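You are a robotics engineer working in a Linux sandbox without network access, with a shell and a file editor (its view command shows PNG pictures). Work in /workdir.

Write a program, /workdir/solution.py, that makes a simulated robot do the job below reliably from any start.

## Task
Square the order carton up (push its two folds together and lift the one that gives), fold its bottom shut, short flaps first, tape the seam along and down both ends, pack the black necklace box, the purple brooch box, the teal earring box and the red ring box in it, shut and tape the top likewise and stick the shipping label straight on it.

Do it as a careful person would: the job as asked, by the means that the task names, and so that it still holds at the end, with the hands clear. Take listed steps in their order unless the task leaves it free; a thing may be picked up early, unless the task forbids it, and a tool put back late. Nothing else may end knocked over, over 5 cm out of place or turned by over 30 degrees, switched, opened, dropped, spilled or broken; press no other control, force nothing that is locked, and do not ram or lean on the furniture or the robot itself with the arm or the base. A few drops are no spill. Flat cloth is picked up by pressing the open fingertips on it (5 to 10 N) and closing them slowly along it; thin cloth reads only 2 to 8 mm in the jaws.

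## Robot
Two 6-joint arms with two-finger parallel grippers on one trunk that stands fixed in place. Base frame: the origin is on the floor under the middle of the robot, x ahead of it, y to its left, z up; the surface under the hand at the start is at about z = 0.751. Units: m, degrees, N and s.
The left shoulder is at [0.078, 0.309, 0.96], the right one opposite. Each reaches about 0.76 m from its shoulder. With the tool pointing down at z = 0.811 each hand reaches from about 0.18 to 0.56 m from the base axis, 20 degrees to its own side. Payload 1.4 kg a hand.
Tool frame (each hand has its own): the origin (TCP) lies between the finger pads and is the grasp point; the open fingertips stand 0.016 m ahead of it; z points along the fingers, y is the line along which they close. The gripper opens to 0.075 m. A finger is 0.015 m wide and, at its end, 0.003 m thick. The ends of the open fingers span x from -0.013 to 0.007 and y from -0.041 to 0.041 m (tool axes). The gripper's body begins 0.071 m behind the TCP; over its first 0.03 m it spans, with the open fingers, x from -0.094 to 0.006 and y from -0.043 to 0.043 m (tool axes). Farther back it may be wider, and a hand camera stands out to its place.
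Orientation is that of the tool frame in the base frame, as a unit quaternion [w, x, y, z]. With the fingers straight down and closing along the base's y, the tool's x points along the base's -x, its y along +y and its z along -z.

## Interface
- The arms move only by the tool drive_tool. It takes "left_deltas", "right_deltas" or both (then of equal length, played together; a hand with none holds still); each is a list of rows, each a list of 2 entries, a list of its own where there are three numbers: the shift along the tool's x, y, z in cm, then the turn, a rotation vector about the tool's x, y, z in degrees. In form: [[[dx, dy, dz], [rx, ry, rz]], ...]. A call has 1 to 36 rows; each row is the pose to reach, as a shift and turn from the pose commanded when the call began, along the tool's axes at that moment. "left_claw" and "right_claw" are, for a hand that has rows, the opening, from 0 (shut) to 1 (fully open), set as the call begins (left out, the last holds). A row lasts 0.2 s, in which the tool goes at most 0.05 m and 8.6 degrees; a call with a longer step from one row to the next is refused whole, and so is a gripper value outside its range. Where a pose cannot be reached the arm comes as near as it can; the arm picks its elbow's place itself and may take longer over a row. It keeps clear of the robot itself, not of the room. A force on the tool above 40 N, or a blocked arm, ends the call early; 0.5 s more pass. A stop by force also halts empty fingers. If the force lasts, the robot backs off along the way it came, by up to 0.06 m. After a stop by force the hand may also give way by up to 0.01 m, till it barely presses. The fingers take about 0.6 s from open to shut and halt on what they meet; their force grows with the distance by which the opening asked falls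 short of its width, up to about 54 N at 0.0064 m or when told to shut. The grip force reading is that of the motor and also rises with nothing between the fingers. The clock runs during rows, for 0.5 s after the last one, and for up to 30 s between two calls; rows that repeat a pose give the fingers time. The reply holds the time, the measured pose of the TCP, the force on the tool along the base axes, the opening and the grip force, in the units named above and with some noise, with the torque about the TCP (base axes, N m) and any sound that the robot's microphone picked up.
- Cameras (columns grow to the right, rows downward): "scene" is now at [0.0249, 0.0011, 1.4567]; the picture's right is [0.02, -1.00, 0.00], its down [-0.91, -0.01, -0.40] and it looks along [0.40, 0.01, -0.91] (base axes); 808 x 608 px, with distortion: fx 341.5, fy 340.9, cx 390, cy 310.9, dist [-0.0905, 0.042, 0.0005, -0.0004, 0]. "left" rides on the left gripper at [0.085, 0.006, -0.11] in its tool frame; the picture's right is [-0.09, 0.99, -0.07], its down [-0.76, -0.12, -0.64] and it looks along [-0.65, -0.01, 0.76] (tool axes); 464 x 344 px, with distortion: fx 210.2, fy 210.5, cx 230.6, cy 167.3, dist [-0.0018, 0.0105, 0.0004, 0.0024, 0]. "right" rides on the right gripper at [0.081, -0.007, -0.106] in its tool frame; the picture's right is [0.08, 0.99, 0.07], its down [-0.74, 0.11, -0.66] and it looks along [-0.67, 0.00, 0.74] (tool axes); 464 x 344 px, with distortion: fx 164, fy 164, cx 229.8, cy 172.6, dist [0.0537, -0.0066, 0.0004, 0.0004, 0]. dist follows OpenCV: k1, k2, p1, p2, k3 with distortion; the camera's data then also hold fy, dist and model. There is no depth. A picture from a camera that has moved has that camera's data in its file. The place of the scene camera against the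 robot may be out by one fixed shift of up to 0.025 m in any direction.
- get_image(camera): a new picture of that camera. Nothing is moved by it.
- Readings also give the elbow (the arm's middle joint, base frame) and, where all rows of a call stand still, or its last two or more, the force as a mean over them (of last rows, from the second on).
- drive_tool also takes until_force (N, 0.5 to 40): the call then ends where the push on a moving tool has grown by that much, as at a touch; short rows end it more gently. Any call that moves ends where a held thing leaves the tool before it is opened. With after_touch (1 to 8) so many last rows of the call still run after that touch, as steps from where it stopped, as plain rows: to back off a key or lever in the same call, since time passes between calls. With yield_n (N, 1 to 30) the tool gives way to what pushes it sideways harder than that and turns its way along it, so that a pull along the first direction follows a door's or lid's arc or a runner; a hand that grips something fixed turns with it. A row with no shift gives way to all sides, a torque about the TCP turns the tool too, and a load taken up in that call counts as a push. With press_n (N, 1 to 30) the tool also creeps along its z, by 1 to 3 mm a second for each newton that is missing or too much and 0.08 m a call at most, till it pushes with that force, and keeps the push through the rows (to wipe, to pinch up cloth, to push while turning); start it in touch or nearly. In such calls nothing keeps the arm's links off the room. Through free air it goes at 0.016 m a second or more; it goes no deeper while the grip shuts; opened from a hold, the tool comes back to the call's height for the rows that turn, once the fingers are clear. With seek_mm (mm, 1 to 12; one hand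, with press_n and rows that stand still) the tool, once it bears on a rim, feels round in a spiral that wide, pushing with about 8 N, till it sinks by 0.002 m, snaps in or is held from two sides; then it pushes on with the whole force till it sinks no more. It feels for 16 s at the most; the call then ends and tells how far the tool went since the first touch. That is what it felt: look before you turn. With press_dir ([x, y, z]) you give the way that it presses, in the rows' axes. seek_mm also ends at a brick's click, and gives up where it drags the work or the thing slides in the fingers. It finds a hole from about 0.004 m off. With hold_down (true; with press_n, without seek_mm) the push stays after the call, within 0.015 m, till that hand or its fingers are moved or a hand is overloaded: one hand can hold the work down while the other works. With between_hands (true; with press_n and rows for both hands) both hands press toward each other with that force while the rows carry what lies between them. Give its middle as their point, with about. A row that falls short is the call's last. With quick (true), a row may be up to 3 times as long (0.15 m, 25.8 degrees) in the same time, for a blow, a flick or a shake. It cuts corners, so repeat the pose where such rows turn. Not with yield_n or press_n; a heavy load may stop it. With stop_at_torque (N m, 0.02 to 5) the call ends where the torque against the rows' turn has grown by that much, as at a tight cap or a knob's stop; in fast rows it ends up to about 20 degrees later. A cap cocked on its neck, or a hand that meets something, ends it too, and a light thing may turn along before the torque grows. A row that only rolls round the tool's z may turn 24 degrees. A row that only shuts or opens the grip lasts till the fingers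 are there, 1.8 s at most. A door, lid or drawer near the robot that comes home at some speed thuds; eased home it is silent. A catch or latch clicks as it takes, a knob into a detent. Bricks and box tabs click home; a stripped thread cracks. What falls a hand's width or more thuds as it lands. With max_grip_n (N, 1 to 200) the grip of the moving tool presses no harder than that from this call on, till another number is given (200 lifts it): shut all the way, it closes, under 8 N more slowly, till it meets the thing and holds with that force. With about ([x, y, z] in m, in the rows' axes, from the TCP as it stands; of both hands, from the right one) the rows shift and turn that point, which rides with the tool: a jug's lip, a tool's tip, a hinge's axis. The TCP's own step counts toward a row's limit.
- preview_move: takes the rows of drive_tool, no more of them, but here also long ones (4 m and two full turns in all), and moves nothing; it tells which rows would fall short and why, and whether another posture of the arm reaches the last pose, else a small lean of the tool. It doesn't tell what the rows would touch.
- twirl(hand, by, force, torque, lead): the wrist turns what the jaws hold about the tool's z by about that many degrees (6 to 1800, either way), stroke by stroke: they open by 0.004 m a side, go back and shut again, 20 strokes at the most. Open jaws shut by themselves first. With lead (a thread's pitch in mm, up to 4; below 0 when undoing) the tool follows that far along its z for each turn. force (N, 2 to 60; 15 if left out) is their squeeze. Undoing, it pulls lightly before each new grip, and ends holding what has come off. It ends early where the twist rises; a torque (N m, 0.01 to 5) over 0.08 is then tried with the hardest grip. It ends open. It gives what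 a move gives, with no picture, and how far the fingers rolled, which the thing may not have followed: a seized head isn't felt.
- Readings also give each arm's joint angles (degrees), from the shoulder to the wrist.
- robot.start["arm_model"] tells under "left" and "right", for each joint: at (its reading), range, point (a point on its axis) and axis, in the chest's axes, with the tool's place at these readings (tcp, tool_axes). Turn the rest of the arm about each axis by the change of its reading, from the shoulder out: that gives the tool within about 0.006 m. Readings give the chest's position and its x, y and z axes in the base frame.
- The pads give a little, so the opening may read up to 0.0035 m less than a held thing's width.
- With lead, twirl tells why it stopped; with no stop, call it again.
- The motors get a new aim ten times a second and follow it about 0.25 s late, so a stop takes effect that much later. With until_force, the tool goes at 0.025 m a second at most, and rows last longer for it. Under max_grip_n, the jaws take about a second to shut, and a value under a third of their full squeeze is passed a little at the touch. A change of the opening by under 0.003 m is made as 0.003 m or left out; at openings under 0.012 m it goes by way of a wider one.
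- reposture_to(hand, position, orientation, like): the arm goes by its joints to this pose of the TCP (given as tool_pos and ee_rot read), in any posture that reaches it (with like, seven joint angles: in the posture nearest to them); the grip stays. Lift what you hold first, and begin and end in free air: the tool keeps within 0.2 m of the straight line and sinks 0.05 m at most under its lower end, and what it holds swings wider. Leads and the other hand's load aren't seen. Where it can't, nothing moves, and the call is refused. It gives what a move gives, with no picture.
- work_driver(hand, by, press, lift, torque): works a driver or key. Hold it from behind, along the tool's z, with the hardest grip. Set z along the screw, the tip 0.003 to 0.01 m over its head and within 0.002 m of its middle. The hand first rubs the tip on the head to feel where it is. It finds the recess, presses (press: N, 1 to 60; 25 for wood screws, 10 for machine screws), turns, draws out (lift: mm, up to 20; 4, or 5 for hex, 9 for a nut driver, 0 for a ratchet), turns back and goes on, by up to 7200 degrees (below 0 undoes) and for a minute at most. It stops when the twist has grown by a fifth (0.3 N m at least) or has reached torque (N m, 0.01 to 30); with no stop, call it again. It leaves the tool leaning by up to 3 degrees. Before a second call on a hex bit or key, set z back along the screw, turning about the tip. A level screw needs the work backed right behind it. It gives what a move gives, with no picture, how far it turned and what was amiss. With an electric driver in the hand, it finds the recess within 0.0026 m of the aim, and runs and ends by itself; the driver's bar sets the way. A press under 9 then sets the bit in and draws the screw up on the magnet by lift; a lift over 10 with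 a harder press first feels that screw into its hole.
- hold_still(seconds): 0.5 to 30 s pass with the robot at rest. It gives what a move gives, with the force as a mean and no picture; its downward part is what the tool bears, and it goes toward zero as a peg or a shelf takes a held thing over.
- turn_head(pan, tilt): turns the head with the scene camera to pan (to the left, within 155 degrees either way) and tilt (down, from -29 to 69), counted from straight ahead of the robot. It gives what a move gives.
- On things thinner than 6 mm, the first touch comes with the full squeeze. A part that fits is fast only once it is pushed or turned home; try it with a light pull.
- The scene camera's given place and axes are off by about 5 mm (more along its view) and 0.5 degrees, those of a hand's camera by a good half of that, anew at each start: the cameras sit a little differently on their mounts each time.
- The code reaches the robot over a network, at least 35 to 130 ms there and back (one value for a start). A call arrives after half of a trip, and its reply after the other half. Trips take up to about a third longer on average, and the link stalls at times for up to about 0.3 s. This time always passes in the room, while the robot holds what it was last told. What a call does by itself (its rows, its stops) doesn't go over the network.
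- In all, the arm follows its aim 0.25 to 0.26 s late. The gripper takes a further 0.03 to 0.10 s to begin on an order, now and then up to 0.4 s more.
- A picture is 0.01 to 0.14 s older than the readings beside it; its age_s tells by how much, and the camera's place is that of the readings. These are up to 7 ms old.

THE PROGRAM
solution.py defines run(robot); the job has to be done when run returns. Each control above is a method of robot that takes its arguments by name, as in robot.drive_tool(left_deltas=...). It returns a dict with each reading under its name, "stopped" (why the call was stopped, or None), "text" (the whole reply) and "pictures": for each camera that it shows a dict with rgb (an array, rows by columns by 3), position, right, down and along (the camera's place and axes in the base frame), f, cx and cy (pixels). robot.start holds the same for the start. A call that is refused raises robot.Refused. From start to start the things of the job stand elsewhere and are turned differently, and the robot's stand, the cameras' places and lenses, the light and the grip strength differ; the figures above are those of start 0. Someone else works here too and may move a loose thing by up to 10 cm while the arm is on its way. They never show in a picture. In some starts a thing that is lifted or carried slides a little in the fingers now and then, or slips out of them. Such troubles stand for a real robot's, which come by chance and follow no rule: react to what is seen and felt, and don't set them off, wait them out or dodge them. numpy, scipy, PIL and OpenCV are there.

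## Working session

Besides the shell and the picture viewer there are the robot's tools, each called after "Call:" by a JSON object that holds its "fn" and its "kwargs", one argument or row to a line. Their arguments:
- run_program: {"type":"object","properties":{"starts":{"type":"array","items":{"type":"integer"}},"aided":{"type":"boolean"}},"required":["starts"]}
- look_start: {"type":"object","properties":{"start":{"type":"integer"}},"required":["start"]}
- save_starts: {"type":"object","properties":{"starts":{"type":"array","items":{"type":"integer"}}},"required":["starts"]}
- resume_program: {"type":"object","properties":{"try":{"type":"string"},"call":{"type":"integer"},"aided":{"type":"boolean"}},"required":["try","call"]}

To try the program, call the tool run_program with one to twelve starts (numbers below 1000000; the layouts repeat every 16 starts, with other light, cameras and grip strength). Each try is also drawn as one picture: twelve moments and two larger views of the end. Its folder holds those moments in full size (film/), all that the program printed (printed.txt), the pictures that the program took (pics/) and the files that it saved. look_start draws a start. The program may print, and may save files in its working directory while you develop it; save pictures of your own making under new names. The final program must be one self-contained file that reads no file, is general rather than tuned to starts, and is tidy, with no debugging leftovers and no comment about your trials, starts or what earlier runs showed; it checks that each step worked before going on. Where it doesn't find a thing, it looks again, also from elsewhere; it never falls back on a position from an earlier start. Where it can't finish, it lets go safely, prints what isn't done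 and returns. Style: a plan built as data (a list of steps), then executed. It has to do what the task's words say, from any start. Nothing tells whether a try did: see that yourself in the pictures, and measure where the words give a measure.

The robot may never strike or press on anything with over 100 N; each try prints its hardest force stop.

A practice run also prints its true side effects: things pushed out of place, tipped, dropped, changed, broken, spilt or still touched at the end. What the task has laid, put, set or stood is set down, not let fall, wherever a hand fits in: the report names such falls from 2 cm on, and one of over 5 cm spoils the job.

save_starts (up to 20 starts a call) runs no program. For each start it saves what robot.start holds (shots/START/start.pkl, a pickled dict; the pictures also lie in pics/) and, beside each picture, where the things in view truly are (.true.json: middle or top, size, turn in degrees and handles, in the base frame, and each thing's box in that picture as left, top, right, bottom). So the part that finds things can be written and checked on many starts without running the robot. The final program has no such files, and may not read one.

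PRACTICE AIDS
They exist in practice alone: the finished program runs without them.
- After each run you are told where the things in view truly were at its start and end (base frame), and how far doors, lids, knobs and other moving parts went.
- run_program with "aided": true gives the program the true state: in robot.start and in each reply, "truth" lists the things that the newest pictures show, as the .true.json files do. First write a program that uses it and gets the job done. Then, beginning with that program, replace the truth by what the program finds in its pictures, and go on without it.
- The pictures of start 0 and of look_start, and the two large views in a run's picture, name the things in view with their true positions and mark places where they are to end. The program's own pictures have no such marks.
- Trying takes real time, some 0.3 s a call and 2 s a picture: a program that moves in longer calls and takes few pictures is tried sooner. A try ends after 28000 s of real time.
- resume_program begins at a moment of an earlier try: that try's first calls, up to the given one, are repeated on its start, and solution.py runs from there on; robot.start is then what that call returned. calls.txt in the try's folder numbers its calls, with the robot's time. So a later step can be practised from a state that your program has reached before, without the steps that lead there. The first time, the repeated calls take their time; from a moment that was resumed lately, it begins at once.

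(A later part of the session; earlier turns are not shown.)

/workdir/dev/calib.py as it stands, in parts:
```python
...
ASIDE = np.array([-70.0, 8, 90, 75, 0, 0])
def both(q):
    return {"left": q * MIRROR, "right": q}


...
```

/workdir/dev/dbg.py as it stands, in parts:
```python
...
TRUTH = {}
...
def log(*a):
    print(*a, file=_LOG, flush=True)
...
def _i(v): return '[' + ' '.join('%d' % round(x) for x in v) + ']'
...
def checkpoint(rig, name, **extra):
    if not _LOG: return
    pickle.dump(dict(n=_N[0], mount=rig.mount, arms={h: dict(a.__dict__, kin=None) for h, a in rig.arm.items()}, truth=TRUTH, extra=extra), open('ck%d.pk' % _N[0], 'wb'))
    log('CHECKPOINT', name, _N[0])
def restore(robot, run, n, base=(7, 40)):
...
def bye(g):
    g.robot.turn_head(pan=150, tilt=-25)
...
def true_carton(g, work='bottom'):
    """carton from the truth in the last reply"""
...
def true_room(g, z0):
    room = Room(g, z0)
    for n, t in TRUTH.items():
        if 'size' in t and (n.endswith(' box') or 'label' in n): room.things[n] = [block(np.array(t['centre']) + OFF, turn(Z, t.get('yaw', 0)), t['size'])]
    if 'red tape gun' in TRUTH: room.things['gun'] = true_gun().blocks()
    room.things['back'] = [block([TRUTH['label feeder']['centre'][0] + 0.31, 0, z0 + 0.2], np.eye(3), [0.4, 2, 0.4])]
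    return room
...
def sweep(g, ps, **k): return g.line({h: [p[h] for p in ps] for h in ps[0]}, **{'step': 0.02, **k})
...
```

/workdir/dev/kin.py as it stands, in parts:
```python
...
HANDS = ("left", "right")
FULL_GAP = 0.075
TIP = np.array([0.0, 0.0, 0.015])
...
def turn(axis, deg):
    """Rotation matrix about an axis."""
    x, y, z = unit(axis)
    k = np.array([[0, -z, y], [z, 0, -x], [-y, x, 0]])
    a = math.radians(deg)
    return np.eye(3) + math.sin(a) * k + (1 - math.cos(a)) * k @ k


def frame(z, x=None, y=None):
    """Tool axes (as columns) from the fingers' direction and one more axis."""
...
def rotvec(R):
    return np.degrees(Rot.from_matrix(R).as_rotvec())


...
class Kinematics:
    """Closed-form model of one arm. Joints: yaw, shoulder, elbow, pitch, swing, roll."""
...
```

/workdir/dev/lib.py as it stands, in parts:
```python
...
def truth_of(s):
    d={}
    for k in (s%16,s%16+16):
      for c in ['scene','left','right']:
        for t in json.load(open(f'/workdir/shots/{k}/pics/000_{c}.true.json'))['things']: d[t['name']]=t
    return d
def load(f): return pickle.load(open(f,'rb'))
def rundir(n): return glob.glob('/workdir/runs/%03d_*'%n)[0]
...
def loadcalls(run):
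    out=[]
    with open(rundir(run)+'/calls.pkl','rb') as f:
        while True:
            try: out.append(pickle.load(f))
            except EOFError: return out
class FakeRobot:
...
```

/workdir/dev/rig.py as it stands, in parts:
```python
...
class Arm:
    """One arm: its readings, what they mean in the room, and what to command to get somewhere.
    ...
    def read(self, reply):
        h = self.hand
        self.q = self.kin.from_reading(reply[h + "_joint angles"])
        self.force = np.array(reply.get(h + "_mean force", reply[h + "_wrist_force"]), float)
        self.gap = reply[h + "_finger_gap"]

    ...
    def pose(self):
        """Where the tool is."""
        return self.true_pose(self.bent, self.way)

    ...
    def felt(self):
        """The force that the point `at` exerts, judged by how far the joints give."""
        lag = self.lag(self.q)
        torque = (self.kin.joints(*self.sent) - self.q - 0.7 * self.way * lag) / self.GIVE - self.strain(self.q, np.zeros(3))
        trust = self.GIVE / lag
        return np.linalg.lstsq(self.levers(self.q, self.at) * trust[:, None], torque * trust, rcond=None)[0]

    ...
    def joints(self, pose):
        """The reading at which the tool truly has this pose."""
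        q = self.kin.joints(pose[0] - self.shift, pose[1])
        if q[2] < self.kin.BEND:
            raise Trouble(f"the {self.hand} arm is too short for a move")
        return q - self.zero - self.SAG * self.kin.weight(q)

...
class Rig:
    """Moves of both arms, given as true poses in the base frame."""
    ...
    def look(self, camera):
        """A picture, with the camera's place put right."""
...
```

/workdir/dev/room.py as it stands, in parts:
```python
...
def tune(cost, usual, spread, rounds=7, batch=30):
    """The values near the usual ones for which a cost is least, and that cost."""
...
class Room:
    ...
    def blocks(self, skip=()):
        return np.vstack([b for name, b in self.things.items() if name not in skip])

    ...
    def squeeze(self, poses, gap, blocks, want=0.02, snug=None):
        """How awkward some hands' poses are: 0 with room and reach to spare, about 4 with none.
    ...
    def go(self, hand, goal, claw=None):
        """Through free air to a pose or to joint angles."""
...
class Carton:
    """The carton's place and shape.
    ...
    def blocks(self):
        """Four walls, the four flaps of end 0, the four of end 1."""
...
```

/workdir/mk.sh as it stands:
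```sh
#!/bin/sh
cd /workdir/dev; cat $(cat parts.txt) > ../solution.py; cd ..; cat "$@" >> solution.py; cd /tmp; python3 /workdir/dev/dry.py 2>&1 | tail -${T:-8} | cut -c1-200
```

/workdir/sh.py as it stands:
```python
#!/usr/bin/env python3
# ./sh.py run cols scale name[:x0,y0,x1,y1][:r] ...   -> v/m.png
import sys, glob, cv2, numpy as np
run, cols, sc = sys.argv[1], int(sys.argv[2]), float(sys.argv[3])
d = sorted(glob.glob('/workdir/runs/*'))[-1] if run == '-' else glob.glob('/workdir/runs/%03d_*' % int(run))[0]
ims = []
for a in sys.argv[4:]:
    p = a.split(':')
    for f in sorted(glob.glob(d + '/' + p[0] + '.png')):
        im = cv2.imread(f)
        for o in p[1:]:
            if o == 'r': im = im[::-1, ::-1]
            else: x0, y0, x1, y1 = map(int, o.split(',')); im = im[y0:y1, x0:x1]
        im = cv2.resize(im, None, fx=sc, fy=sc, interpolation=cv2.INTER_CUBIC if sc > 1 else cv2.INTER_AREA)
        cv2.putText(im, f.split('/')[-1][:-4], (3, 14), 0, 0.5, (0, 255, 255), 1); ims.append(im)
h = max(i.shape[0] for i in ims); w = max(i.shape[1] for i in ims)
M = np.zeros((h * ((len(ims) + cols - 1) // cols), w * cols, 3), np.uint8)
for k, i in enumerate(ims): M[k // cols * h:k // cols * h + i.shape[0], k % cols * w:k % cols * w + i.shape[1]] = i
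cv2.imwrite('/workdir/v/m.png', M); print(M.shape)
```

```bash
cd /workdir && ./lg 40 200
```

```text
/workdir/runs/035_start3/
#131 t=169 r[557 -271 1037] e[0 0 -2] f[-3 3 0] g22.0 heard: rip C[0.407,-0.224,0.865] y-47 t90 fbf=90 ftf=1.5 gun[0.568,-0.291,1.004] y-50 t90 kbf=90 ktf=1.5 lbf=98 lw=87 rbf=98
   roller s -121 c 0 z -57 tilt 85 F [4.  0.2 0.2] read -0.7 0.5 14.3
#132 t=170 r[556 -272 1064] e[-1 -1 -6] f[-3 3 2] g22.0 heard: rip C[0.407,-0.223,0.866] y-47 t90 gun[0.567,-0.292,1.031] y-54 t89
   roller s -121 c 3 z -31 tilt 85 F [4.2 0.8 1.8] read 1.3 -0.7 15.2
#133 t=171 r[555 -271 1080] e[-2 -1 -3] f[-3 3 1] g22.0 heard: rip gun[0.565,-0.292,1.046] y-54 t89
   roller s -120 c 4 z -15 tilt 85 F [ 4.  -0.2  0.7] read 2.4 -0.2 14.5
#134 t=173 r[556 -272 1053] e[-1 -1 -2] f[-2 3 0] g22.0 heard: rip C[0.408,-0.223,0.865] y-47 t90 gun[0.566,-0.292,1.019] y-53 t89
   roller s -121 c 3 z -42 tilt 85 F [ 4.  -0.3  0.4] read -5.7 -0.5 13.9
#135 t=174 r[546 -260 1049] e[-10 11 -6] f[-3 4 -1] g22.0 heard: rip C[0.392,-0.202,0.865] y-44 t90 ftf=1.4 gun[0.555,-0.277,1.013] y-58 t90 ktf=1
   roller s -93 c 2 z -44 tilt 90 F [ 5.1 -0.2 -0.9] read -5.7 0.4 13.9
#136 t=176 r[537 -248 1044] e[-20 23 -11] f[-4 3 0] g22.0  C[0.371,-0.183,0.865] y-43 t90 gun[0.542,-0.262,1.006] y155 t89
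   roller s -64 c 3 z -46 tilt 94 F [5.3 1.1 0.3] read -8.4 -0.0 13.7
#137 t=177 r[520 -234 1037] e[-37 37 -18] f[-3 3 0] g22.0  C[0.336,-0.154,0.865] y-43 t90 gun[0.52,-0.245,0.997] y151 t88 rtf=1
   roller s -22 c 13 z -47 tilt 100 F [4.8 0.1 0.1] read -5.3 0.4 13.7
```

```bash
cd /workdir && python3 - <<'EOF'
exec(open('dev/lib.py').read())
for r in (35,34):
  for c in loadcalls(r)[:8]:
    a=Arm.__new__(Arm); a.__dict__.update(c['arms']['left']); a.kin=Kinematics('left')
    print(c['n'], a.q, a.pose[0], a.felt, a.force, a.gap)
print(a.pose[1])
EOF
```

```text
131 [-40.9  30.6  97.4  -5.9 -38.8  22.6] [ 0.42  -0.124  0.926] [  0.221  -0.071 -13.383] [ 0.2  0.8 14.3] 0.032
132 [-40.9  30.6  97.4  -5.9 -38.8  22.6] [ 0.42  -0.124  0.926] [  0.221  -0.071 -13.383] [ 0.8 -0.2 15.2] 0.032
133 [-40.9  30.6  97.4  -6.  -38.8  22.6] [ 0.42  -0.125  0.926] [  0.193  -0.003 -13.379] [ 0.5  0.2 14.5] 0.032
134 [-40.9  30.6  97.5  -6.  -38.8  22.6] [ 0.419 -0.124  0.926] [  0.187   0.026 -13.292] [ 0.6 -0.1 13.9] 0.032
135 [-40.9  30.6  97.5  -6.  -38.8  22.6] [ 0.419 -0.124  0.926] [  0.187   0.026 -13.292] [ 0.4  0.9 13.9] 0.032
136 [-40.9  30.6  97.5  -6.  -38.8  22.6] [ 0.419 -0.124  0.926] [  0.187   0.026 -13.292] [ 0.8  0.7 13.7] 0.032
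137 [-40.9  30.6  97.5  -6.  -38.8  22.6] [ 0.419 -0.124  0.926] [  0.187   0.026 -13.292] [ 0.   0.5 13.7] 0.032
149 [-31.6  56.7  46.5  44.7 -59.1  54.8] [ 0.485 -0.107  0.925] [ -1.326   1.148 -13.781] [-4.5  0.8 12.4] 0.032
150 [-31.6  56.6  46.5  44.7 -59.1  54.8] [ 0.485 -0.107  0.925] [ -1.342   1.136 -13.873] [-3.7  0.4 12.8] 0.032
151 [-31.6  57.   46.1  43.5 -59.   54.7] [ 0.489 -0.109  0.925] [  0.298  -0.519 -14.021] [ 0.8 -0.3 13.5] 0.032
152 [-31.6  57.   46.1  43.5 -59.   54.7] [ 0.489 -0.109  0.925] [  0.256  -0.467 -14.019] [ 0.1 -0.3 13.6] 0.032
153 [-31.5  56.4  47.   41.2 -60.7  54.3] [ 0.489 -0.11   0.925] [ 0.11  -0.031 -1.193] [-1.9  0.1 -0.8] 0.032
154 [-31.6  58.   34.1  52.1 -60.2  54.5] [ 0.489 -0.111  0.968] [-0.244  0.606 -0.504] [1.1 0.3 0.5] 0.032
155 [-31.5  58.1  34.1  52.1 -60.2  54.5] [ 0.49  -0.11   0.967] [-0.298  0.366 -0.663] [-4.  2. -1.] 0.032
156 [-31.5  58.1  34.1  52.1 -60.2  54.5] [ 0.49  -0.11   0.967] [-0.298  0.366 -0.663] [-7.   4.2 -0.8] 0.032
[[ 0.112  0.97  -0.216]
 [ 0.432 -0.243 -0.869]
 [-0.895  0.004 -0.446]]
```

```bash
cd /workdir
cat dev/dry.py; cat > /tmp/flip.py <<'EOF'
exec(open('/workdir/dev/lib.py').read())
g=Rig(FakeRobot(3)); TRUTH.update(truth_of(3)); TRUTH.update(load(rundir(7)+'/ck40.pk')['truth']); z0=0.743
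room=true_room(g,z0); blocks=room.blocks()
GAP=0.06
def plan(x,y0,sign,drv):
    gam,b0,b1,b2,psi1,psi2,tau,mx,my,mz,ex,ey,l0,a0,r0,l1,a1,r1,dep=x
    out=[]
    for s in (0,0.15,0.3,0.5,0.7,0.85,1):
        I=lambda v,k=(0,.5,1): np.interp(s,k,v)
        th=sign*180*I([0,1],[0.15,0.9])
        K=turn(Z,I([-47,psi1,psi1,psi2],[0,.25,.5,1]))@turn(Y,I([0,tau,0]))
        m=np.array([I([0.46,mx,mx,ex],[0,.25,.5,1]),I([y0,y0+my,y0+my,y0+ey],[0,.25,.5,1]),z0+I([0.168-dep,0.2-dep,mz,mz,dep+0.05,dep],[0,.15,.3,.5,.85,1])])
        R=K@turn(X,th); c=Carton(m+R[:,2]*(dep-0.05),R,90,[[90],[0]])
        sg=1 if drv=='left' else -1
        u=sg*R[:,0]; jaw=R@turn(X,gam)@Y*sg; b=I([b0,b1,b2]); Rd=frame(turn(jaw,b)@u,y=jaw)
        pd=m-0.108*u-Rd@TIP-u*0.0075*abs(math.sin(math.radians(b)))
        k=I([0,1],[0,.3]); l,a,r=l0+k*(l1-l0),a0+k*(a1-a0),r0+k*(r1-r0)
        Rp=K@turn(X,a)@turn(Y,sg*l)@frame(-Z,x=-Y)@turn(Z,r); pp=m+0.111*u-Rp@TIP
        out.append((c,{drv:(pd,Rd),HANDS[drv=='left']:(pp,Rp)}))
    return out
def cost(x,sign,drv,show=False):
    t=0
    for y0 in (-0.16,-0.24):
        for c,P in plan(x,y0,sign,drv):
            k=room.squeeze(P,{drv:GAP,HANDS[drv=='left']:0},blocks,snug=c.blocks()); t+=k
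            if show: print(round(k,2),[(_i(g.arm[h].kin.joints(*P[h]))) for h in HANDS])
    return t
drv=sys.argv[1]
for sign in (1,-1):
    x,k=tune(lambda x:cost(x,sign,drv),[-sign*20,25,0,-32,-85,-90,0,0.44,0.02,0.17,0.44,0,30,45,0,42,20,0,0.065],[25,12,15,8,12,15,10,.03,.03,.01,.03,.015,8,20,15,8,20,20,.004],22,30)
    print(sign,x,k); cost(x,sign,drv,True)
EOF
time python3 /tmp/flip.py left
```

```text
# dry run of solution.py on a purely kinematic robot
import sys, pickle, runpy, numpy as np
S = runpy.run_path('/workdir/solution.py'); globals().update({k: v for k, v in S.items() if not k.startswith('__')})
class Dry:
    DRY = 1
    class Refused(Exception): pass
    def __init__(s, n):
        s.start = pickle.load(open(f'/workdir/shots/{n}/start.pkl', 'rb')); s.kin = {h: Kinematics(h) for h in HANDS}
        s.pose = {h: s.kin[h].pose(s.kin[h].from_reading(s.start['arm_model'][h]['at'])) for h in HANDS}; s.gap = dict(left=.075, right=.075); s.t = 0; s.truth = []; s.n = 0
    def adopt(s, rig, truth):
        s.pose = {h: a.sent for h, a in rig.arm.items()}; s.truth = list(truth.values())
    def reply(s):
        r = dict(s.start, stopped=None, text='', clock=s.t, truth=s.truth); s.n += 1
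        for h in HANDS:
            q = s.kin[h].joints(*s.pose[h]); d = s.kin[h].side
            r[h + '_joint angles'] = [-d * q[0], q[1], 0, q[2], q[3], d * q[4] + 90, -d * q[5]]; r[h + '_finger_gap'] = s.gap[h]
        return r
    def drive_tool(s, **k):
        for h in HANDS:
            if h + '_deltas' in k:
                rows = k[h + '_deltas']; assert 1 <= len(rows) <= 36; p, R = s.pose[h]; last = p, R; m = 3 if k.get('quick') else 1
                for d, r in rows:
                    new = p + R @ d / 100, R @ from_rotvec(r); a, b = apart(last, new); last = new
                    if a > .05 * m or b > 8.6 * m: raise s.Refused('step too long')
                s.pose[h] = last
                if h + '_claw' in k: s.gap[h] = k[h + '_claw'] * .075
        s.t += .5 + .2 * len(rows); return s.reply()
    def hold_still(s, seconds): s.t += seconds; return s.reply()
    def get_image(s, camera): return s.reply()
    def turn_head(s, pan, tilt): return s.reply()
    def reposture_to(s, hand, position, orientation, like=None): s.pose[hand] = np.array(position), from_quat(orientation); return s.reply()
r = Dry(int(sys.argv[1]) if len(sys.argv) > 1 else 3); run(r); print('dry ok: %d calls, %.0f s' % (r.n, r.t))
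1 [-87.558  38.978   1.617 -17.288 -76.951 -92.375  30.834   0.459  -0.012   0.163   0.442  -0.025  12.859  11.258 -34.773  34.036  42.052  31.779   0.06 ] 18.602551830931112
2.06 ['[-29 58 116 -81 -57 -86]', '[6 55 50 75 17 -73]']
0.5 ['[-25 46 105 -37 -66 -70]', '[-9 45 70 61 42 -37]']
0.0 ['[-28 38 81 22 -52 -14]', '[-20 41 95 33 66 -1]']
0.17 ['[-36 25 91 14 -34 21]', '[-20 49 95 29 76 3]']
0.0 ['[-31 29 118 -33 -53 63]', '[-22 38 110 13 65 9]']
0.17 ['[-27 46 115 -49 -71 100]', '[-22 30 120 5 55 11]']
7.53 ['[-25 72 98 -72 -85 100]', '[-20 27 130 -7 45 13]']
1.49 ['[-38 62 103 -73 -48 -86]', '[-4 56 48 79 17 -83]']
0.5 ['[-34 53 93 -38 -58 -77]', '[-18 54 55 76 42 -50]']
0.0 ['[-36 47 66 20 -47 -23]', '[-29 53 72 65 66 -24]']
0.52 ['[-44 36 75 16 -28 16]', '[-29 66 63 80 74 -34]']
0.0 ['[-40 38 105 -32 -45 58]', '[-32 48 89 46 66 -16]']
0.17 ['[-36 53 103 -50 -62 93]', '[-33 38 103 30 58 -8]']
5.5 ['[-34 77 84 -68 -76 95]', '[-32 33 116 12 50 -3]']
-1 [  56.429   42.306   23.642  -54.66   -79.443 -105.417    1.695    0.43     0.003    0.162    0.467   -0.009   23.925   33.848    4.129   48.629   67.37    59.703    0.065] 4.459034819442566
1.53 ['[-68 40 111 -24 52 33]', '[-4 54 57 65 40 -49]']
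0.0 ['[-59 26 134 -49 23 54]', '[-15 36 94 37 59 -17]']
0.0 ['[-39 15 123 -15 -24 39]', '[-22 30 115 11 75 13]']
0.0 ['[-28 29 105 -1 -56 7]', '[-22 30 115 10 75 14]']
0.01 ['[-23 56 108 -77 -60 -77]', '[-24 29 132 -27 69 36]']
0.0 ['[-24 52 114 -60 -43 -98]', '[-24 31 141 -49 63 47]']
0.73 ['[-28 51 110 -42 -25 -97]', '[-23 44 146 -74 56 54]']
1.94 ['[-71 52 86 -8 55 29]', '[-13 62 42 80 40 -61]']
0.0 ['[-64 36 115 -39 28 51]', '[-25 46 76 62 60 -36]']
0.0 ['[-48 26 108 -13 -17 34]', '[-32 45 87 64 76 -28]']
0.0 ['[-36 37 94 -5 -49 -2]', '[-32 46 87 65 76 -29]']
0.0 ['[-32 60 97 -69 -51 -77]', '[-35 36 112 17 76 4]']
0.0 ['[-33 57 102 -55 -34 -101]', '[-36 34 126 -16 72 25]']
0.25 ['[-36 57 97 -36 -17 -102]', '[-36 43 135 -48 67 40]']
real	1m2.995s
user	1m2.996s
sys	0m0.080s
```

```bash
cd /workdir && sed -e 's/I(\[-47,psi1,psi1,psi2\]/I([psi0,psi1,psi1,psi2]/; s/r1,dep=x/r1,dep,psi0,sx=x/; s/I(\[0.46,mx/I([sx,mx/; s/0,0.065\],\[25,12,15,8/0,0.065,-90,0.43],[25,8,8,6/; s/20,20,.004\]/20,20,.004,12,.03]/; s/\[-sign\*20,25,0,-32,/[0,SG*20,0,-SG*28,/; s/^drv=sys.argv\[1\]/drv=sys.argv[1]; SG=int(sys.argv[2])/; s/jaw=R@turn(X,gam)@Y\*sg/jaw=R@turn(X,gam+90-90*SG)@Y*sg/; s/0,30,45,0,42,20/0,45,45,20,45,45/' /tmp/flip.py > /tmp/flip2.py; (python3 /tmp/flip2.py left -1 > /tmp/a.txt &  python3 /tmp/flip2.py right -1 > /tmp/b.txt; wait); cat /tmp/a.txt | awk 'NR<=8 || (NR>=16 && NR<=23)'; echo; cat /tmp/b.txt | awk 'NR<=8 || (NR>=16 && NR<=23)'
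```

```text
1 [  67.028  -30.785    3.576   35.93   -94.126 -101.311   -2.397    0.444   -0.023    0.166    0.397   -0.021   44.33    56.629   49.48    46.106   44.561   -6.616    0.069  -97.138    0.452] 0.21379382555726245
0.09 ['[-24 55 114 -63 -44 -99]', '[-21 26 140 -32 55 36]']
0.0 ['[-24 55 109 -63 -52 -103]', '[-21 16 130 -3 56 3]']
0.01 ['[-24 57 102 -77 -60 -84]', '[-20 11 120 21 55 -28]']
0.0 ['[-25 50 99 -57 -71 -27]', '[-20 10 120 22 54 -28]']
0.0 ['[-29 36 111 -29 -59 45]', '[-21 8 132 11 54 -26]']
0.0 ['[-36 36 130 -57 -40 70]', '[-22 7 140 2 54 -24]']
0.09 ['[-42 49 133 -78 -25 77]', '[-24 15 149 -16 54 -22]']
-1 [-81.293 -13.476  17.735  34.867 -87.286 -63.541   9.54    0.467  -0.001   0.163   0.462   0.013  48.859  44.086 -30.9    33.462  50.043  52.379   0.068 -89.461   0.424] 1.3972970680436543
0.67 ['[-24 59 117 -76 -78 108]', '[-17 18 130 9 59 -56]']
0.0 ['[-26 50 122 -73 -66 106]', '[-18 21 122 5 56 -9]']
0.0 ['[-28 33 124 -53 -53 74]', '[-19 21 123 -1 53 37]']
0.0 ['[-30 27 101 1 -45 47]', '[-20 24 123 -6 56 39]']
0.0 ['[-26 39 90 12 -56 8]', '[-17 32 110 9 57 25]']
0.0 ['[-23 50 93 -9 -72 -31]', '[-15 39 99 20 57 15]']
0.36 ['[-23 64 99 -54 -75 -64]', '[-13 49 90 26 56 5]']

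1 [   9.171  -20.167    4.373   26.228 -115.283 -119.184  -17.773    0.424    0.041    0.151    0.457   -0.004   45.646   54.34    26.985   40.94    55.118  -25.011    0.066 -115.145    0.441] 0.0014650340475865775
0.0 ['[-29 41 102 -19 -43 24]', '[-27 37 134 4 70 86]']
0.0 ['[-24 38 106 -22 -47 -4]', '[-23 25 141 -1 71 95]']
0.0 ['[-20 39 110 -30 -51 -34]', '[-19 19 145 -17 73 79]']
0.0 ['[-20 45 111 -45 -54 -44]', '[-16 17 125 25 72 12]']
0.0 ['[-22 46 102 -29 -51 -34]', '[-17 20 119 37 69 -45]']
0.0 ['[-24 48 94 -19 -48 -28]', '[-16 10 135 13 63 -63]']
0.0 ['[-25 55 87 -15 -44 -22]', '[-17 19 145 -15 59 -65]']
-1 [  42.354  -15.318  -17.452   30.966 -115.216 -126.076   -8.083    0.412    0.005    0.152    0.495    0.004   41.75    38.506   35.763   39.719   54.577    3.142    0.064 -107.063    0.419] 28.539513270811504
1.4 ['[-34 33 105 -5 -30 21]', '[-28 43 126 14 79 44]']
0.0 ['[-31 31 106 -10 -35 10]', '[-28 27 141 -5 75 64]']
0.0 ['[-29 32 109 -21 -39 -5]', '[-28 20 138 25 69 80]']
0.0 ['[-28 34 111 -27 -41 -8]', '[-28 27 126 62 65 98]']
3.41 ['[-26 43 95 -14 -45 0]', '[-22 32 164 -80 79 -117]']
1.1 ['[-25 51 80 -3 -47 7]', '[-12 24 168 -82 53 -72]']
3.74 ['[-24 64 64 5 -49 14]', '[-1 30 164 -78 30 -60]']
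```

```bash
cd /workdir && cat > /tmp/flip3.py <<'EOF'
exec(open('/workdir/dev/lib.py').read())
g=Rig(FakeRobot(3)); TRUTH.update(truth_of(3)); TRUTH.update(load(rundir(7)+'/ck40.pk')['truth']); z0=0.743
room=true_room(g,z0); blocks=room.blocks()
GAP=0.06; drv='right'; sx=float(sys.argv[1])
def plan(x,y0,sign):
    gam,b0,b2,psi1,tau,mx,my,mz,l0,a0,r0,l1,a1,r1=x; dep=0.066
    out=[]
    for s in (0,0.15,0.3,0.5,0.7,0.85,1):
        I=lambda v,k=(0,.5,1): np.interp(s,k,v)
        th=sign*180*I([0,1],[0.1,0.9]); w=math.sin(math.pi*s)
        K=turn(Z,-137+psi1*w)@turn(Y,tau*w)
        m=np.array([sx+mx*w,y0+my*w,z0+I([0.168-dep,0.22-dep,mz,mz,dep+0.065,dep],[0,.15,.3,.6,.85,1])])
        R=K@turn(X,th); c=Carton(m+R[:,2]*(dep-0.05),R@turn(Z,90),90,[[90],[0]])
        sg=-1
        u=sg*R[:,0]; jaw=R@turn(X,gam+180)@Y*sg; b=I([b0,b2],[0.1,0.9]); Rd=frame(turn(jaw,b)@u,y=jaw)
        pd=m-0.0755*u-Rd@TIP-u*0.0075*abs(math.sin(math.radians(b)))
        k=s; l,a,r=l0+k*(l1-l0),a0+k*(a1-a0),r0+k*(r1-r0)
        Rp=K@turn(X,a)@turn(Y,sg*l)@frame(-Z,x=-Y)@turn(Z,r); pp=m+0.079*u-Rp@TIP
        out.append((c,{drv:(pd,Rd),HANDS[drv=='left']:(pp,Rp)}))
    return out
def cost(x,sign,show=False):
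    t=0
    for y0 in (-0.15,-0.23):
        for c,P in plan(x,y0,sign):
            k=room.squeeze(P,{drv:GAP,HANDS[drv=='left']:0},blocks,snug=c.blocks()); t+=k
            if show: print(round(k,2),[(_i(g.arm[h].kin.joints(*P[h]))) for h in HANDS])
    return t
x,k=tune(lambda x:cost(x,1),[5,-22,28,15,-10,-0.02,0.02,0.175,40,50,25,40,50,0],[15,6,6,12,10,.02,.02,.01,8,15,25,8,15,25],18,30)
print(x,k); cost(x,1,True)
EOF
(python3 /tmp/flip3.py 0.46 > /tmp/a.txt &  python3 /tmp/flip3.py 0.49 > /tmp/b.txt; wait); cat /tmp/a.txt /tmp/b.txt
```

```text
[ 39.171 -33.492  32.629  24.185 -22.594  -0.032   0.014   0.184  31.017  58.261 -50.264  37.657  59.873 -29.73 ] 25.792172207628283
20.76 ['[-26 60 68 4 -48 -34]', '[2 36 170 -90 17 127]']
0.0 ['[-26 46 94 -21 -46 -52]', '[-6 -3 163 -37 30 103]']
0.0 ['[-27 40 110 -41 -42 -64]', '[-13 -2 149 -24 53 63]']
0.0 ['[-27 41 117 -55 -39 -68]', '[-11 7 122 23 65 -9]']
0.0 ['[-26 44 109 -46 -44 -57]', '[-4 0 125 27 50 -48]']
0.0 ['[-26 51 92 -25 -51 -38]', '[9 -12 152 -12 24 -52]']
0.72 ['[-26 66 63 4 -54 -12]', '[20 26 168 -80 1 -44]']
2.3 ['[-34 71 47 10 -42 -41]', '[-22 31 167 -76 37 114]']
0.0 ['[-34 54 79 -18 -39 -57]', '[-26 0 156 -24 46 88]']
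0.0 ['[-35 47 97 -37 -33 -68]', '[-29 4 138 -2 65 43]']
0.0 ['[-36 47 105 -50 -30 -71]', '[-24 19 105 58 68 -41]']
0.0 ['[-35 51 96 -42 -36 -60]', '[-19 8 114 48 55 -72]']
0.0 ['[-33 58 78 -22 -44 -43]', '[-12 -11 149 -1 39 -68]']
2.02 ['[-33 79 38 10 -49 -19]', '[-3 25 171 -79 22 -55]']
[ 41.314 -27.688  32.95   28.02  -31.373  -0.038  -0.004   0.193  40.337  68.267   5.501  35.712  61.127   0.139] 29.18634737303904
21.94 ['[-25 62 65 -4 -60 21]', '[-1 42 162 -92 24 126]']
0.0 ['[-26 51 94 -43 -52 -11]', '[-10 4 152 -30 38 95]']
0.0 ['[-29 46 110 -65 -40 -30]', '[-13 5 127 7 55 45]']
0.05 ['[-31 47 116 -76 -32 -38]', '[-9 19 94 55 56 -26]']
0.07 ['[-29 49 109 -62 -40 -31]', '[-2 9 106 44 43 -57]']
0.26 ['[-27 53 92 -35 -49 -13]', '[7 -5 143 -5 23 -58]']
2.3 ['[-27 66 61 3 -53 16]', '[19 28 162 -76 1 -47]']
2.77 ['[-33 74 43 1 -53 14]', '[-21 39 158 -80 42 116]']
0.0 ['[-34 59 79 -37 -44 -14]', '[-26 8 143 -15 50 80]']
0.0 ['[-37 52 96 -57 -32 -30]', '[-27 13 114 30 62 23]']
0.09 ['[-40 53 102 -67 -24 -37]', '[-20 28 80 77 57 -47]']
0.07 ['[-37 55 95 -55 -32 -32]', '[-16 15 98 59 46 -75]']
0.12 ['[-34 60 76 -30 -42 -16]', '[-10 -4 140 4 35 -73]']
1.53 ['[-33 80 33 12 -47 10]', '[-2 27 164 -76 20 -55]']
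```

```bash
cd /workdir && sed -e 's/r1=x; dep=0.066/r1,psi2,ex,ey=x; dep=0.062/; s/-137+psi1\*w)/-137+psi1*w+psi2*s)/; s/sx+mx\*w,y0+my\*w/sx+mx*w+ex*s,y0+my*w+ey*s/; s/gam+180/gam/; s/cost(x,1/cost(x,SIGN/g; s/sx=float(sys.argv\[1\])/sx=0.46; SIGN=int(sys.argv[1])/; s/\[5,-22,28,15,-10,-0.02,0.02,0.175,40,50,25,40,50,0\],\[15,6,6,12,10,.02,.02,.01,8,15,25,8,15,25\]/[0,35,-42,10,0,0,0,0.18,32,55,0,40,50,0,35,-0.02,0],[15,6,6,12,10,.02,.02,.01,8,15,25,8,15,25,12,.02,.015]/' /tmp/flip3.py > /tmp/flip4.py; (python3 /tmp/flip4.py 1 > /tmp/a.txt &  python3 /tmp/flip4.py -1 > /tmp/b.txt; wait); cat /tmp/a.txt /tmp/b.txt
```

```text
[ 35.813  35.827 -52.296  14.83   -6.834  -0.006   0.022   0.172  40.943  70.157 -30.347  43.885  60.719 -59.359  36.4    -0.04    0.009] 21.467104999258126
0.41 ['[-25 62 70 -10 -61 -15]', '[21 2 165 -48 0 -41]']
0.03 ['[-25 46 94 -28 -52 -33]', '[13 -13 164 -37 17 -60]']
0.62 ['[-25 38 111 -41 -43 -47]', '[-4 14 168 -79 55 -93]']
2.2 ['[-27 32 124 -51 -32 -59]', '[-14 34 116 61 77 115]']
0.0 ['[-29 33 128 -54 -27 -66]', '[-13 30 109 54 54 86]']
0.0 ['[-30 36 128 -54 -25 -69]', '[-11 13 135 10 41 87]']
0.1 ['[-31 48 124 -58 -25 -70]', '[-12 25 150 -30 38 89]']
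0.79 ['[-32 72 50 -6 -54 -22]', '[-2 -1 167 -46 19 -53]']
0.0 ['[-33 53 81 -25 -44 -38]', '[-10 -14 163 -29 38 -72]']
0.73 ['[-34 44 99 -37 -34 -50]', '[-24 10 161 -51 75 -111]']
16.49 ['[-37 39 112 -47 -23 -61]', '[-27 46 99 93 67 84]']
0.0 ['[-39 39 116 -49 -17 -69]', '[-25 38 96 73 50 68]']
0.0 ['[-40 42 115 -49 -16 -72]', '[-25 19 124 27 45 68]']
0.1 ['[-41 53 111 -52 -17 -74]', '[-28 28 139 -10 46 70]']
[  0.101  29.015 -41.659  13.135 -13.458  -0.002   0.009   0.182  39.584  60.831  -1.732  44.329  38.933 -25.746  35.634  -0.027   0.005] 0.00010165871135758842
0.0 ['[-27 58 67 6 -56 15]', '[1 3 155 -31 36 -24]']
0.0 ['[-27 46 85 -8 -51 -6]', '[-6 2 132 11 52 -35]']
0.0 ['[-27 38 99 -21 -46 -22]', '[-12 18 112 35 71 -28]']
0.0 ['[-28 34 110 -30 -39 -37]', '[-15 21 121 8 75 29]']
0.0 ['[-29 34 112 -29 -35 -43]', '[-15 17 129 6 59 70]']
0.0 ['[-30 36 110 -23 -33 -44]', '[-14 23 121 30 47 84]']
0.0 ['[-31 44 106 -19 -31 -43]', '[-15 39 117 28 48 85]']
0.0 ['[-34 70 46 10 -50 8]', '[-18 5 149 -15 50 -41]']
0.0 ['[-34 55 70 -6 -45 -11]', '[-21 9 121 34 58 -59]']
0.0 ['[-35 46 85 -18 -38 -27]', '[-24 32 92 76 70 -64]']
0.0 ['[-36 41 97 -27 -31 -41]', '[-27 36 95 65 76 -19]']
0.0 ['[-37 41 99 -26 -27 -47]', '[-28 26 114 36 63 44]']
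0.0 ['[-38 44 97 -20 -26 -49]', '[-26 31 108 48 47 65]']
0.0 ['[-39 51 91 -15 -24 -49]', '[-27 46 104 47 46 67]']
```

```bash
cd /workdir && cat > dev/exp28.py <<'EOF'
def flip(g, room, c):
    GAP = 0.066; dep = 0.062; z0 = room.level
    def state(x, s, off=0.0):
        b0, b1, swerve, tilt, l0, a0, r0, l1, a1, r1, yaw, ex, ey = x
        w = math.sin(math.pi * s); k = np.interp(s, [0.1, 0.9], [0, 1])
        K = turn(Z, swerve * w + yaw * s) @ c.R @ turn(X, tilt * w); R = K @ turn(Y, 180 * k); n = K[:, 1]
        m = np.r_[c.p[:2] + s * np.array([ex, ey]), z0 + np.interp(s, [0, .15, .3, .6, .85, 1], [0.17 - dep, 0.22 - dep, 0.182, 0.182, dep + 0.065, dep])]
        b = b0 + k * (b1 - b0); Rd = R @ turn(X, -b) @ frame(Y, y=-X)
        l, a, r = l0 + s * (l1 - l0), a0 + s * (a1 - a0), r0 + s * (r1 - r0)
        Rp = K @ turn(Y, -a) @ turn(X, -l) @ frame(-Z, x=-X) @ turn(Z, r)
        return Carton(m + R[:, 2] * (dep - 0.05), R, c.skew, c.flaps), n, {
            'right': (m - n * (0.0755 + off + 0.0075 * abs(math.sin(math.radians(b)))) - Rd @ TIP, Rd), 'left': (m + n * (0.079 + off) - Rp @ TIP, Rp)}
    blocks = room.blocks(['carton'])
    def cost(x): return sum(room.squeeze(P, {'left': 0, 'right': GAP}, blocks, snug=m.blocks()) for m, n, P in (state(x, s, o) for s, o in ((0, 0.015), (0.3, 0), (0.5, 0), (1, 0.015))))
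    x, k = tune(cost, [29, -42, 13, -13, 39, 60, 0, 44, 39, -25, 35, -0.027, 0.005], [5, 5, 10, 8, 6, 10, 15, 6, 12, 15, 10, 0.015, 0.015], 5, 20); log('flip', x, k)
    P = state(x, 0, 0.02)[2]
    room.go('left', P['left'], 0); room.go('right', P['right'], GAP / FULL_GAP); g.look('scene')
    F = 7
    def run(S, F, **k):
        T = [state(x, s) for s in S]
        sweep(g, [t[2] for t in T], push={'right': [F * t[1] for t in T], 'left': [-F * t[1] for t in T]}, **k)
        try:
            m = true_carton(g); log('   slip', _i(1000 * (m.p - T[-1][0].p) @ m.R), _i(rotvec(T[-1][0].R.T @ m.R)))
        except Exception: pass
    run([0], 0); run([0], F, rest=2)
    for a, b in ((0, 0.15), (0.15, 0.3), (0.3, 0.5), (0.5, 0.7), (0.7, 0.9), (0.9, 1)):
        run(np.linspace(a, b, round((b - a) / 0.025) + 1)[1:], F, spin=8)
        if b == 0.5: g.look('scene')
    run([1], 0, rest=2); sweep(g, [state(x, 1, 0.025)[2]]); g.look('scene')
    c = true_carton(g, 'top'); room.things['carton'] = c.blocks()
    for h in HANDS: room.go(h, both(ASIDE)[h], 1)
    g.look('scene')
def run(robot):
    g, ex = restore(robot, 34, 160, base=(29, 140)); z0 = ex['z0']; g.look('scene')
    room = true_room(g, z0); c = true_carton(g); room.things['carton'] = c.blocks()
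    flip(g, room, c)
    checkpoint(g, 'flipped', z0=z0)
    bye(g)
EOF
./mk.sh dev/prim.py dev/exp28.py
```

```text
   slip [1 1 -50] [7 -11 -11]
   slip [-1 0 -71] [18 -42 -16]
   slip [1 2 -62] [34 -84 -14]
   slip [8 8 -32] [45 -126 -5]
   slip [19 15 26] [54 -170 6]
   slip [22 16 70] [54 -172 0]
   slip [22 16 70] [54 -172 0]
dry ok: 20 calls, 30 s
```

Call:
{"fn": "resume_program", "kwargs": {
  "try": "034_start3",
  "call": 160,
  "aided": true
}}

```text
start 3: the program ran to its end; ended at 259 s after 20 calls; force stops 0; side effects: none; picture: runs/036_start3/film.png
truly, at the start (base frame, m): order carton middle [0.466, -0.13, 0.746], turned -87.0 degrees; black necklace box middle [0.392, 0.201, 0.759], turned -120.0 degrees; order carton inside top [0.424, -0.132, 0.82], turned -87.0 degrees; purple brooch box middle [0.351, 0.082, 0.761], turned -90.0 degrees; teal earring box middle [0.457, 0.096, 0.76], turned -101.0 degrees; red ring box middle [0.498, 0.204, 0.765], turned -83.0 degrees; shipping label middle [0.595, 0.101, 0.82], turned -95.0 degrees; order carton left bottom flap middle [0.384, -0.101, 0.752], turned to 0.0 degrees (shut 90.0, open 0.0); order carton front bottom flap middle [0.382, -0.133, 0.746], turned to 0.0 degrees (shut 90.0, open 0.0); order carton left wall middle [0.465, -0.097, 0.752], turned to 2.0 degrees (shut 90.0, open 0.0); order carton back bottom flap middle [0.389, -0.278, 0.755], turned to 0.0 degrees (shut 90.0, open 0.0); order carton back wall middle [0.473, -0.274, 0.755], turned to 178.0 degrees (shut 90.0, open 0.0); order carton left top flap middle [0.545, -0.093, 0.752], turned to 0.0 degrees (shut 90.0, open 0.0); order carton front top flap middle [0.55, -0.126, 0.746],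 turned to 0.0 degrees (shut 90.0, open 0.0); order carton back top flap middle [0.557, -0.271, 0.755], turned to 0.0 degrees (shut 90.0, open 0.0); label feeder middle [0.621, 0.098, 0.782], turned -95.0 degrees
truly, at the end (base frame, m): 
truly, parts that move: order carton left bottom flap turns from 90 (shut) to 0 (open) degrees: 0 at the start, 0 to 98.2 on the way, 96.2 at the end; order carton front bottom flap turns from 90 (shut) to 0 (open) degrees: 0 at the start, 0 to 90.5 on the way, 90.4 at the end; order carton left wall turns from 90 (shut) to 0 (open) degrees: 2 at the start, 2 to 87.3 on the way, 87.3 at the end; order carton back bottom flap turns from 90 (shut) to 0 (open) degrees: 0 at the start, 0 to 90.5 on the way, 90.5 at the end; order carton back wall turns from 90 (shut) to 0 (open) degrees: 178 at the start, 92.7 to 178 on the way, 92.7 at the end; order carton left top flap turns from 90 (shut) to 0 (open) degrees: 0 at the start, -0.5 to 0 on the way, -0.5 at the end; order carton front top flap turns from 90 (shut) to 0 (open) degrees: 0 at the start, 0 to 0.9 on the way, 0.9 at the end; order carton back top flap turns from 90 (shut) to 0 (open) degrees: 0 at the start, 0 to 2.1 on the way, 1.2 at the end
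```

```bash
cd /workdir && ./lg 40 230; ./sh.py - 4 1.2 '*s:240,110,620,450'
```

```text
/workdir/runs/036_start3/
PIC 161s C[0.413,-0.23,0.865] y-46 t90 fbf=90 gun[0.559,-0.454,0.774] y34 t0 kbf=90 ktf=1.8 label[0.592,0.126,0.82] y-123 t0 lbf=98 lw=87 rbf=98
flip [ 29.    -42.     13.    -13.     39.     60.      0.     44.     39.    -25.     35.     -0.027   0.005] 0.0
#162 t=228 l[534 -95 855] e[-1 2 -1] f[0 0 0] g0.0  
#163 t=232 r[384 -258 856] e[-1 0 -2] f[-1 0 1] g65.8  ftf=1
PIC 164s 
#165 t=233 l[518 -109 854] e[-3 1 -3] f[0 0 1] g0.0 r[398 -244 858] e[-1 1 -1] f[0 0 0] g65.8  ktf=1.2
   slip [0 0 0] [0 0 0]
#166 t=234 l[517 -112 855] e[-4 -2 -2] f[-5 -4 1] g0.0 r[399 -243 857] e[0 1 -1] f[4 4 0] g65.8  C[0.413,-0.228,0.866] y-46 t90
   slip [-1 1 0] [0 0 0]
#167 t=236 l[496 -101 887] e[-7 -1 -11] f[-3 -5 1] g0.0 r[413 -252 919] e[3 3 3] f[3 4 0] g65.8  C[0.423,-0.235,0.923] y-35 t100
   slip [-3 3 -5] [-4 -5 0]
#168 t=238 l[475 -97 906] e[-10 -3 -9] f[-2 -5 2] g0.0 r[423 -259 945] e[2 2 2] f[2 5 -1] g65.8  C[0.436,-0.243,0.952] y-24 t104
   slip [-5 2 -3] [-5 -33 2]
#169 t=240 l[461 -91 908] e[-5 -2 -4] f[-1 -6 2] g0.0 r[426 -261 942] e[-1 2 -4] f[1 5 -1] g65.8  C[0.444,-0.248,0.943] y-35 t103
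   slip [2 2 -5] [0 -32 0]
PIC 170s 
#171 t=242 l[450 -87 888] e[-5 0 -6] f[-1 -7 1] g0.0 r[424 -261 924] e[-2 3 0] f[1 6 -1] g65.8  C[0.426,-0.248,0.892] y175 t101
   slip [28 3 8] [1 16 0]
#172 t=245 l[452 -88 852] e[2 -2 2] f[-2 -5 1] g0.0 r[424 -262 863] e[-1 3 -1] f[0 6 0] g65.8  C[0.431,-0.25,0.813] y170 t96
   slip [3 2 33] [2 -1 0]
#173 t=246 l[459 -94 845] e[11 -8 32] f[-1 -9 -4] g0.0 r[425 -266 840] e[3 -1 25] f[5 11 -7] g66.0  C[0.432,-0.251,0.794] y167 t90
   slip [-5 -2 2] [0 0 3]
#174 t=247 l[461 -91 845] e[14 -6 32] f[1 -4 -5] g0.0 r[424 -267 839] e[3 -2 24] f[4 5 -8] g66.0  
   slip [-5 -2 2] [0 0 3]
#175 t=248 l[455 -63 821] e[3 -2 8] f[-1 1 0] g0.0 r[416 -289 814] e[-1 0 -1] f[0 0 0] g65.8  C[0.432,-0.25,0.794] y167 t90
PIC 176s lbf=96 rtf=1
#177 t=254 l[163 563 1001] e[0 1 0] f[0 0 1] g75.0  
#178 t=256 r[160 -587 1001] e[0 1 0] f[0 0 1] g74.7  
PIC 179s 
CHECKPOINT flipped 179
(816, 1824, 3)
```

View /workdir/v/m.png

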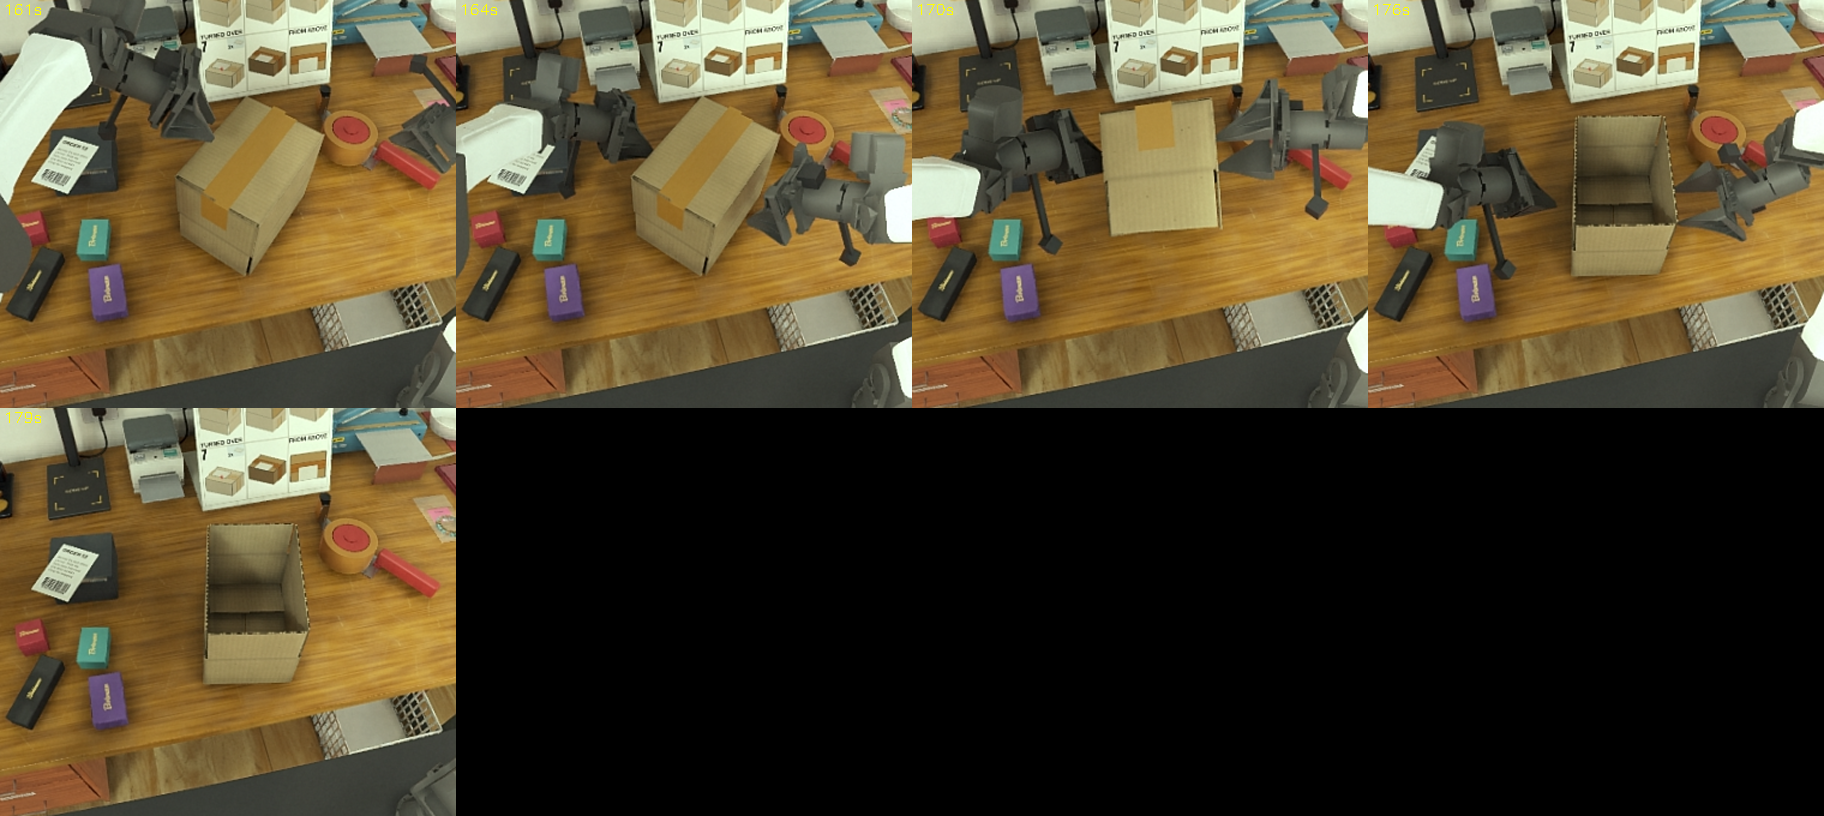

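```bash
cd /workdir && python3 - <<'EOF'
s=open('dev/exp28.py').read()
a=s.index("    P = state(x, 0, 0.02)[2]"); b=s.index("def run(robot):")
s=s[:a]+'''    m, n, P = state(x, 0)
    for F in (7, 14):
        for dz in (0, -0.01, -0.02, -0.03):
            sweep(g, [{h: (p + dz * Z, R) for h, (p, R) in P.items()}], push={'right': [F * n], 'left': [-F * n]}, step=0.005, rest=1)
            log('    ', [(round(a.felt @ n, 1), round(a.felt[2], 1), a.force[2]) for a in g.arm.values()])
        sweep(g, [{h: (p + dz * Z, R) for h, (p, R) in state(x, 0, 0.008)[2].items()}], push={'right': [0 * n], 'left': [0 * n]})
        sweep(g, [state(x, 0, 0.008)[2], P])
'''+s[b:]
s=s.replace("restore(robot, 34, 160","restore(robot, 36, 166")
open('dev/exp29.py','w').write(s)
EOF
./mk.sh dev/prim.py dev/exp29.py | tail -1
```

```text
dry ok: 14 calls, 12 s
```

Call:
{"fn": "resume_program", "kwargs": {
  "try": "036_start3",
  "call": 166,
  "aided": true
}}

```text
start 3: the program ran to its end; ended at 250 s after 14 calls; force stops 0; side effects: order carton back is still touched; picture: runs/037_start3/film.png
truly, at the start (base frame, m): order carton middle [0.466, -0.13, 0.746], turned -87.0 degrees; black necklace box middle [0.392, 0.201, 0.759], turned -120.0 degrees; order carton inside top [0.424, -0.132, 0.82], turned -87.0 degrees; purple brooch box middle [0.351, 0.082, 0.761], turned -90.0 degrees; teal earring box middle [0.457, 0.096, 0.76], turned -101.0 degrees; red ring box middle [0.498, 0.204, 0.765], turned -83.0 degrees; shipping label middle [0.595, 0.101, 0.82], turned -95.0 degrees; order carton left bottom flap middle [0.384, -0.101, 0.752], turned to 0.0 degrees (shut 90.0, open 0.0); order carton front bottom flap middle [0.382, -0.133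, 0.746], turned to 0.0 degrees (shut 90.0, open 0.0); order carton left wall middle [0.465, -0.097, 0.752], turned to 2.0 degrees (shut 90.0, open 0.0); order carton back bottom flap middle [0.389, -0.278, 0.755], turned to 0.0 degrees (shut 90.0, open 0.0); order carton back wall middle [0.473, -0.274, 0.755], turned to 178.0 degrees (shut 90.0, open 0.0); order carton left top flap middle [0.545, -0.093, 0.752], turned to 0.0 degrees (shut 90.0, open 0.0); order carton front top flap middle [0.55, -0.126, 0.746], turned to 0.0 degrees (shut 90.0, open 0.0); order carton back top flap middle [0.557, -0.271, 0.755], turned to 0.0 degrees (shut 90.0, open 0.0); label feeder middle [0.621, 0.098, 0.782], turned -95.0 degrees
truly, at the end (base frame, m): order carton middle [0.417, -0.231, 0.865], turned -46.0 degrees; black necklace box middle [0.392, 0.201, 0.759], turned -120.0 degrees; order carton inside top [0.471, -0.18, 0.908], turned -46.0 degrees; purple brooch box middle [0.351, 0.082, 0.761], turned -90.0 degrees; order carton back wall middle [0.529, -0.133, 0.865], turned to 92.7 degrees (shut 90.0, open 0.0); order carton front bottom flap middle [0.444, -0.205, 0.913], turned to 90.4 degrees (shut 90.0, open 0.0); order carton back bottom flap middle [0.502, -0.159, 0.913], turned to 90.5 degrees (shut 90.0, open 0.0); order carton front top flap middle [0.417, -0.23, 0.781], turned to 0.8 degrees (shut 90.0, open 0.0); order carton left bottom flap middle [0.423, -0.132, 0.904], turned to 98.1 degrees (shut 90.0, open 0.0); order carton left wall middle [0.399, -0.105, 0.865], turned to 87.3 degrees (shut 90.0, open 0.0); order carton left top flap middle [0.399, -0.105, 0.785], turned to -0.5 degrees (shut 90.0, open 0.0); order carton right wall middle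 [0.547, -0.259, 0.865], turned to 87.3 degrees (shut 90.0, open 0.0); order carton right top flap middle [0.546, -0.259, 0.785], turned to 1.0 degrees (shut 90.0, open 0.0); red tape gun middle [0.559, -0.454, 0.774], turned 34.0 degrees; leaflet middle [0.878, -0.311, 0.939], turned -88.0 degrees
truly, parts that move: order carton left bottom flap turns from 90 (shut) to 0 (open) degrees: 0 at the start, 0 to 98.2 on the way, 98.1 at the end; order carton front bottom flap turns from 90 (shut) to 0 (open) degrees: 0 at the start, 0 to 90.5 on the way, 90.4 at the end; order carton left wall turns from 90 (shut) to 0 (open) degrees: 2 at the start, 2 to 87.3 on the way, 87.3 at the end; order carton back bottom flap turns from 90 (shut) to 0 (open) degrees: 0 at the start, 0 to 90.5 on the way, 90.5 at the end; order carton back wall turns from 90 (shut) to 0 (open) degrees: 178 at the start, 92.7 to 178 on the way, 92.7 at the end; order carton left top flap turns from 90 (shut) to 0 (open) degrees: 0 at the start, -0.5 to 0 on the way, -0.5 at the end; order carton front top flap turns from 90 (shut) to 0 (open) degrees: 0 at the start, 0 to 0.9 on the way, 0.8 at the end; order carton back top flap turns from 90 (shut) to 0 (open) degrees: 0 at the start, 0 to 0 on the way, 0 at the end
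```

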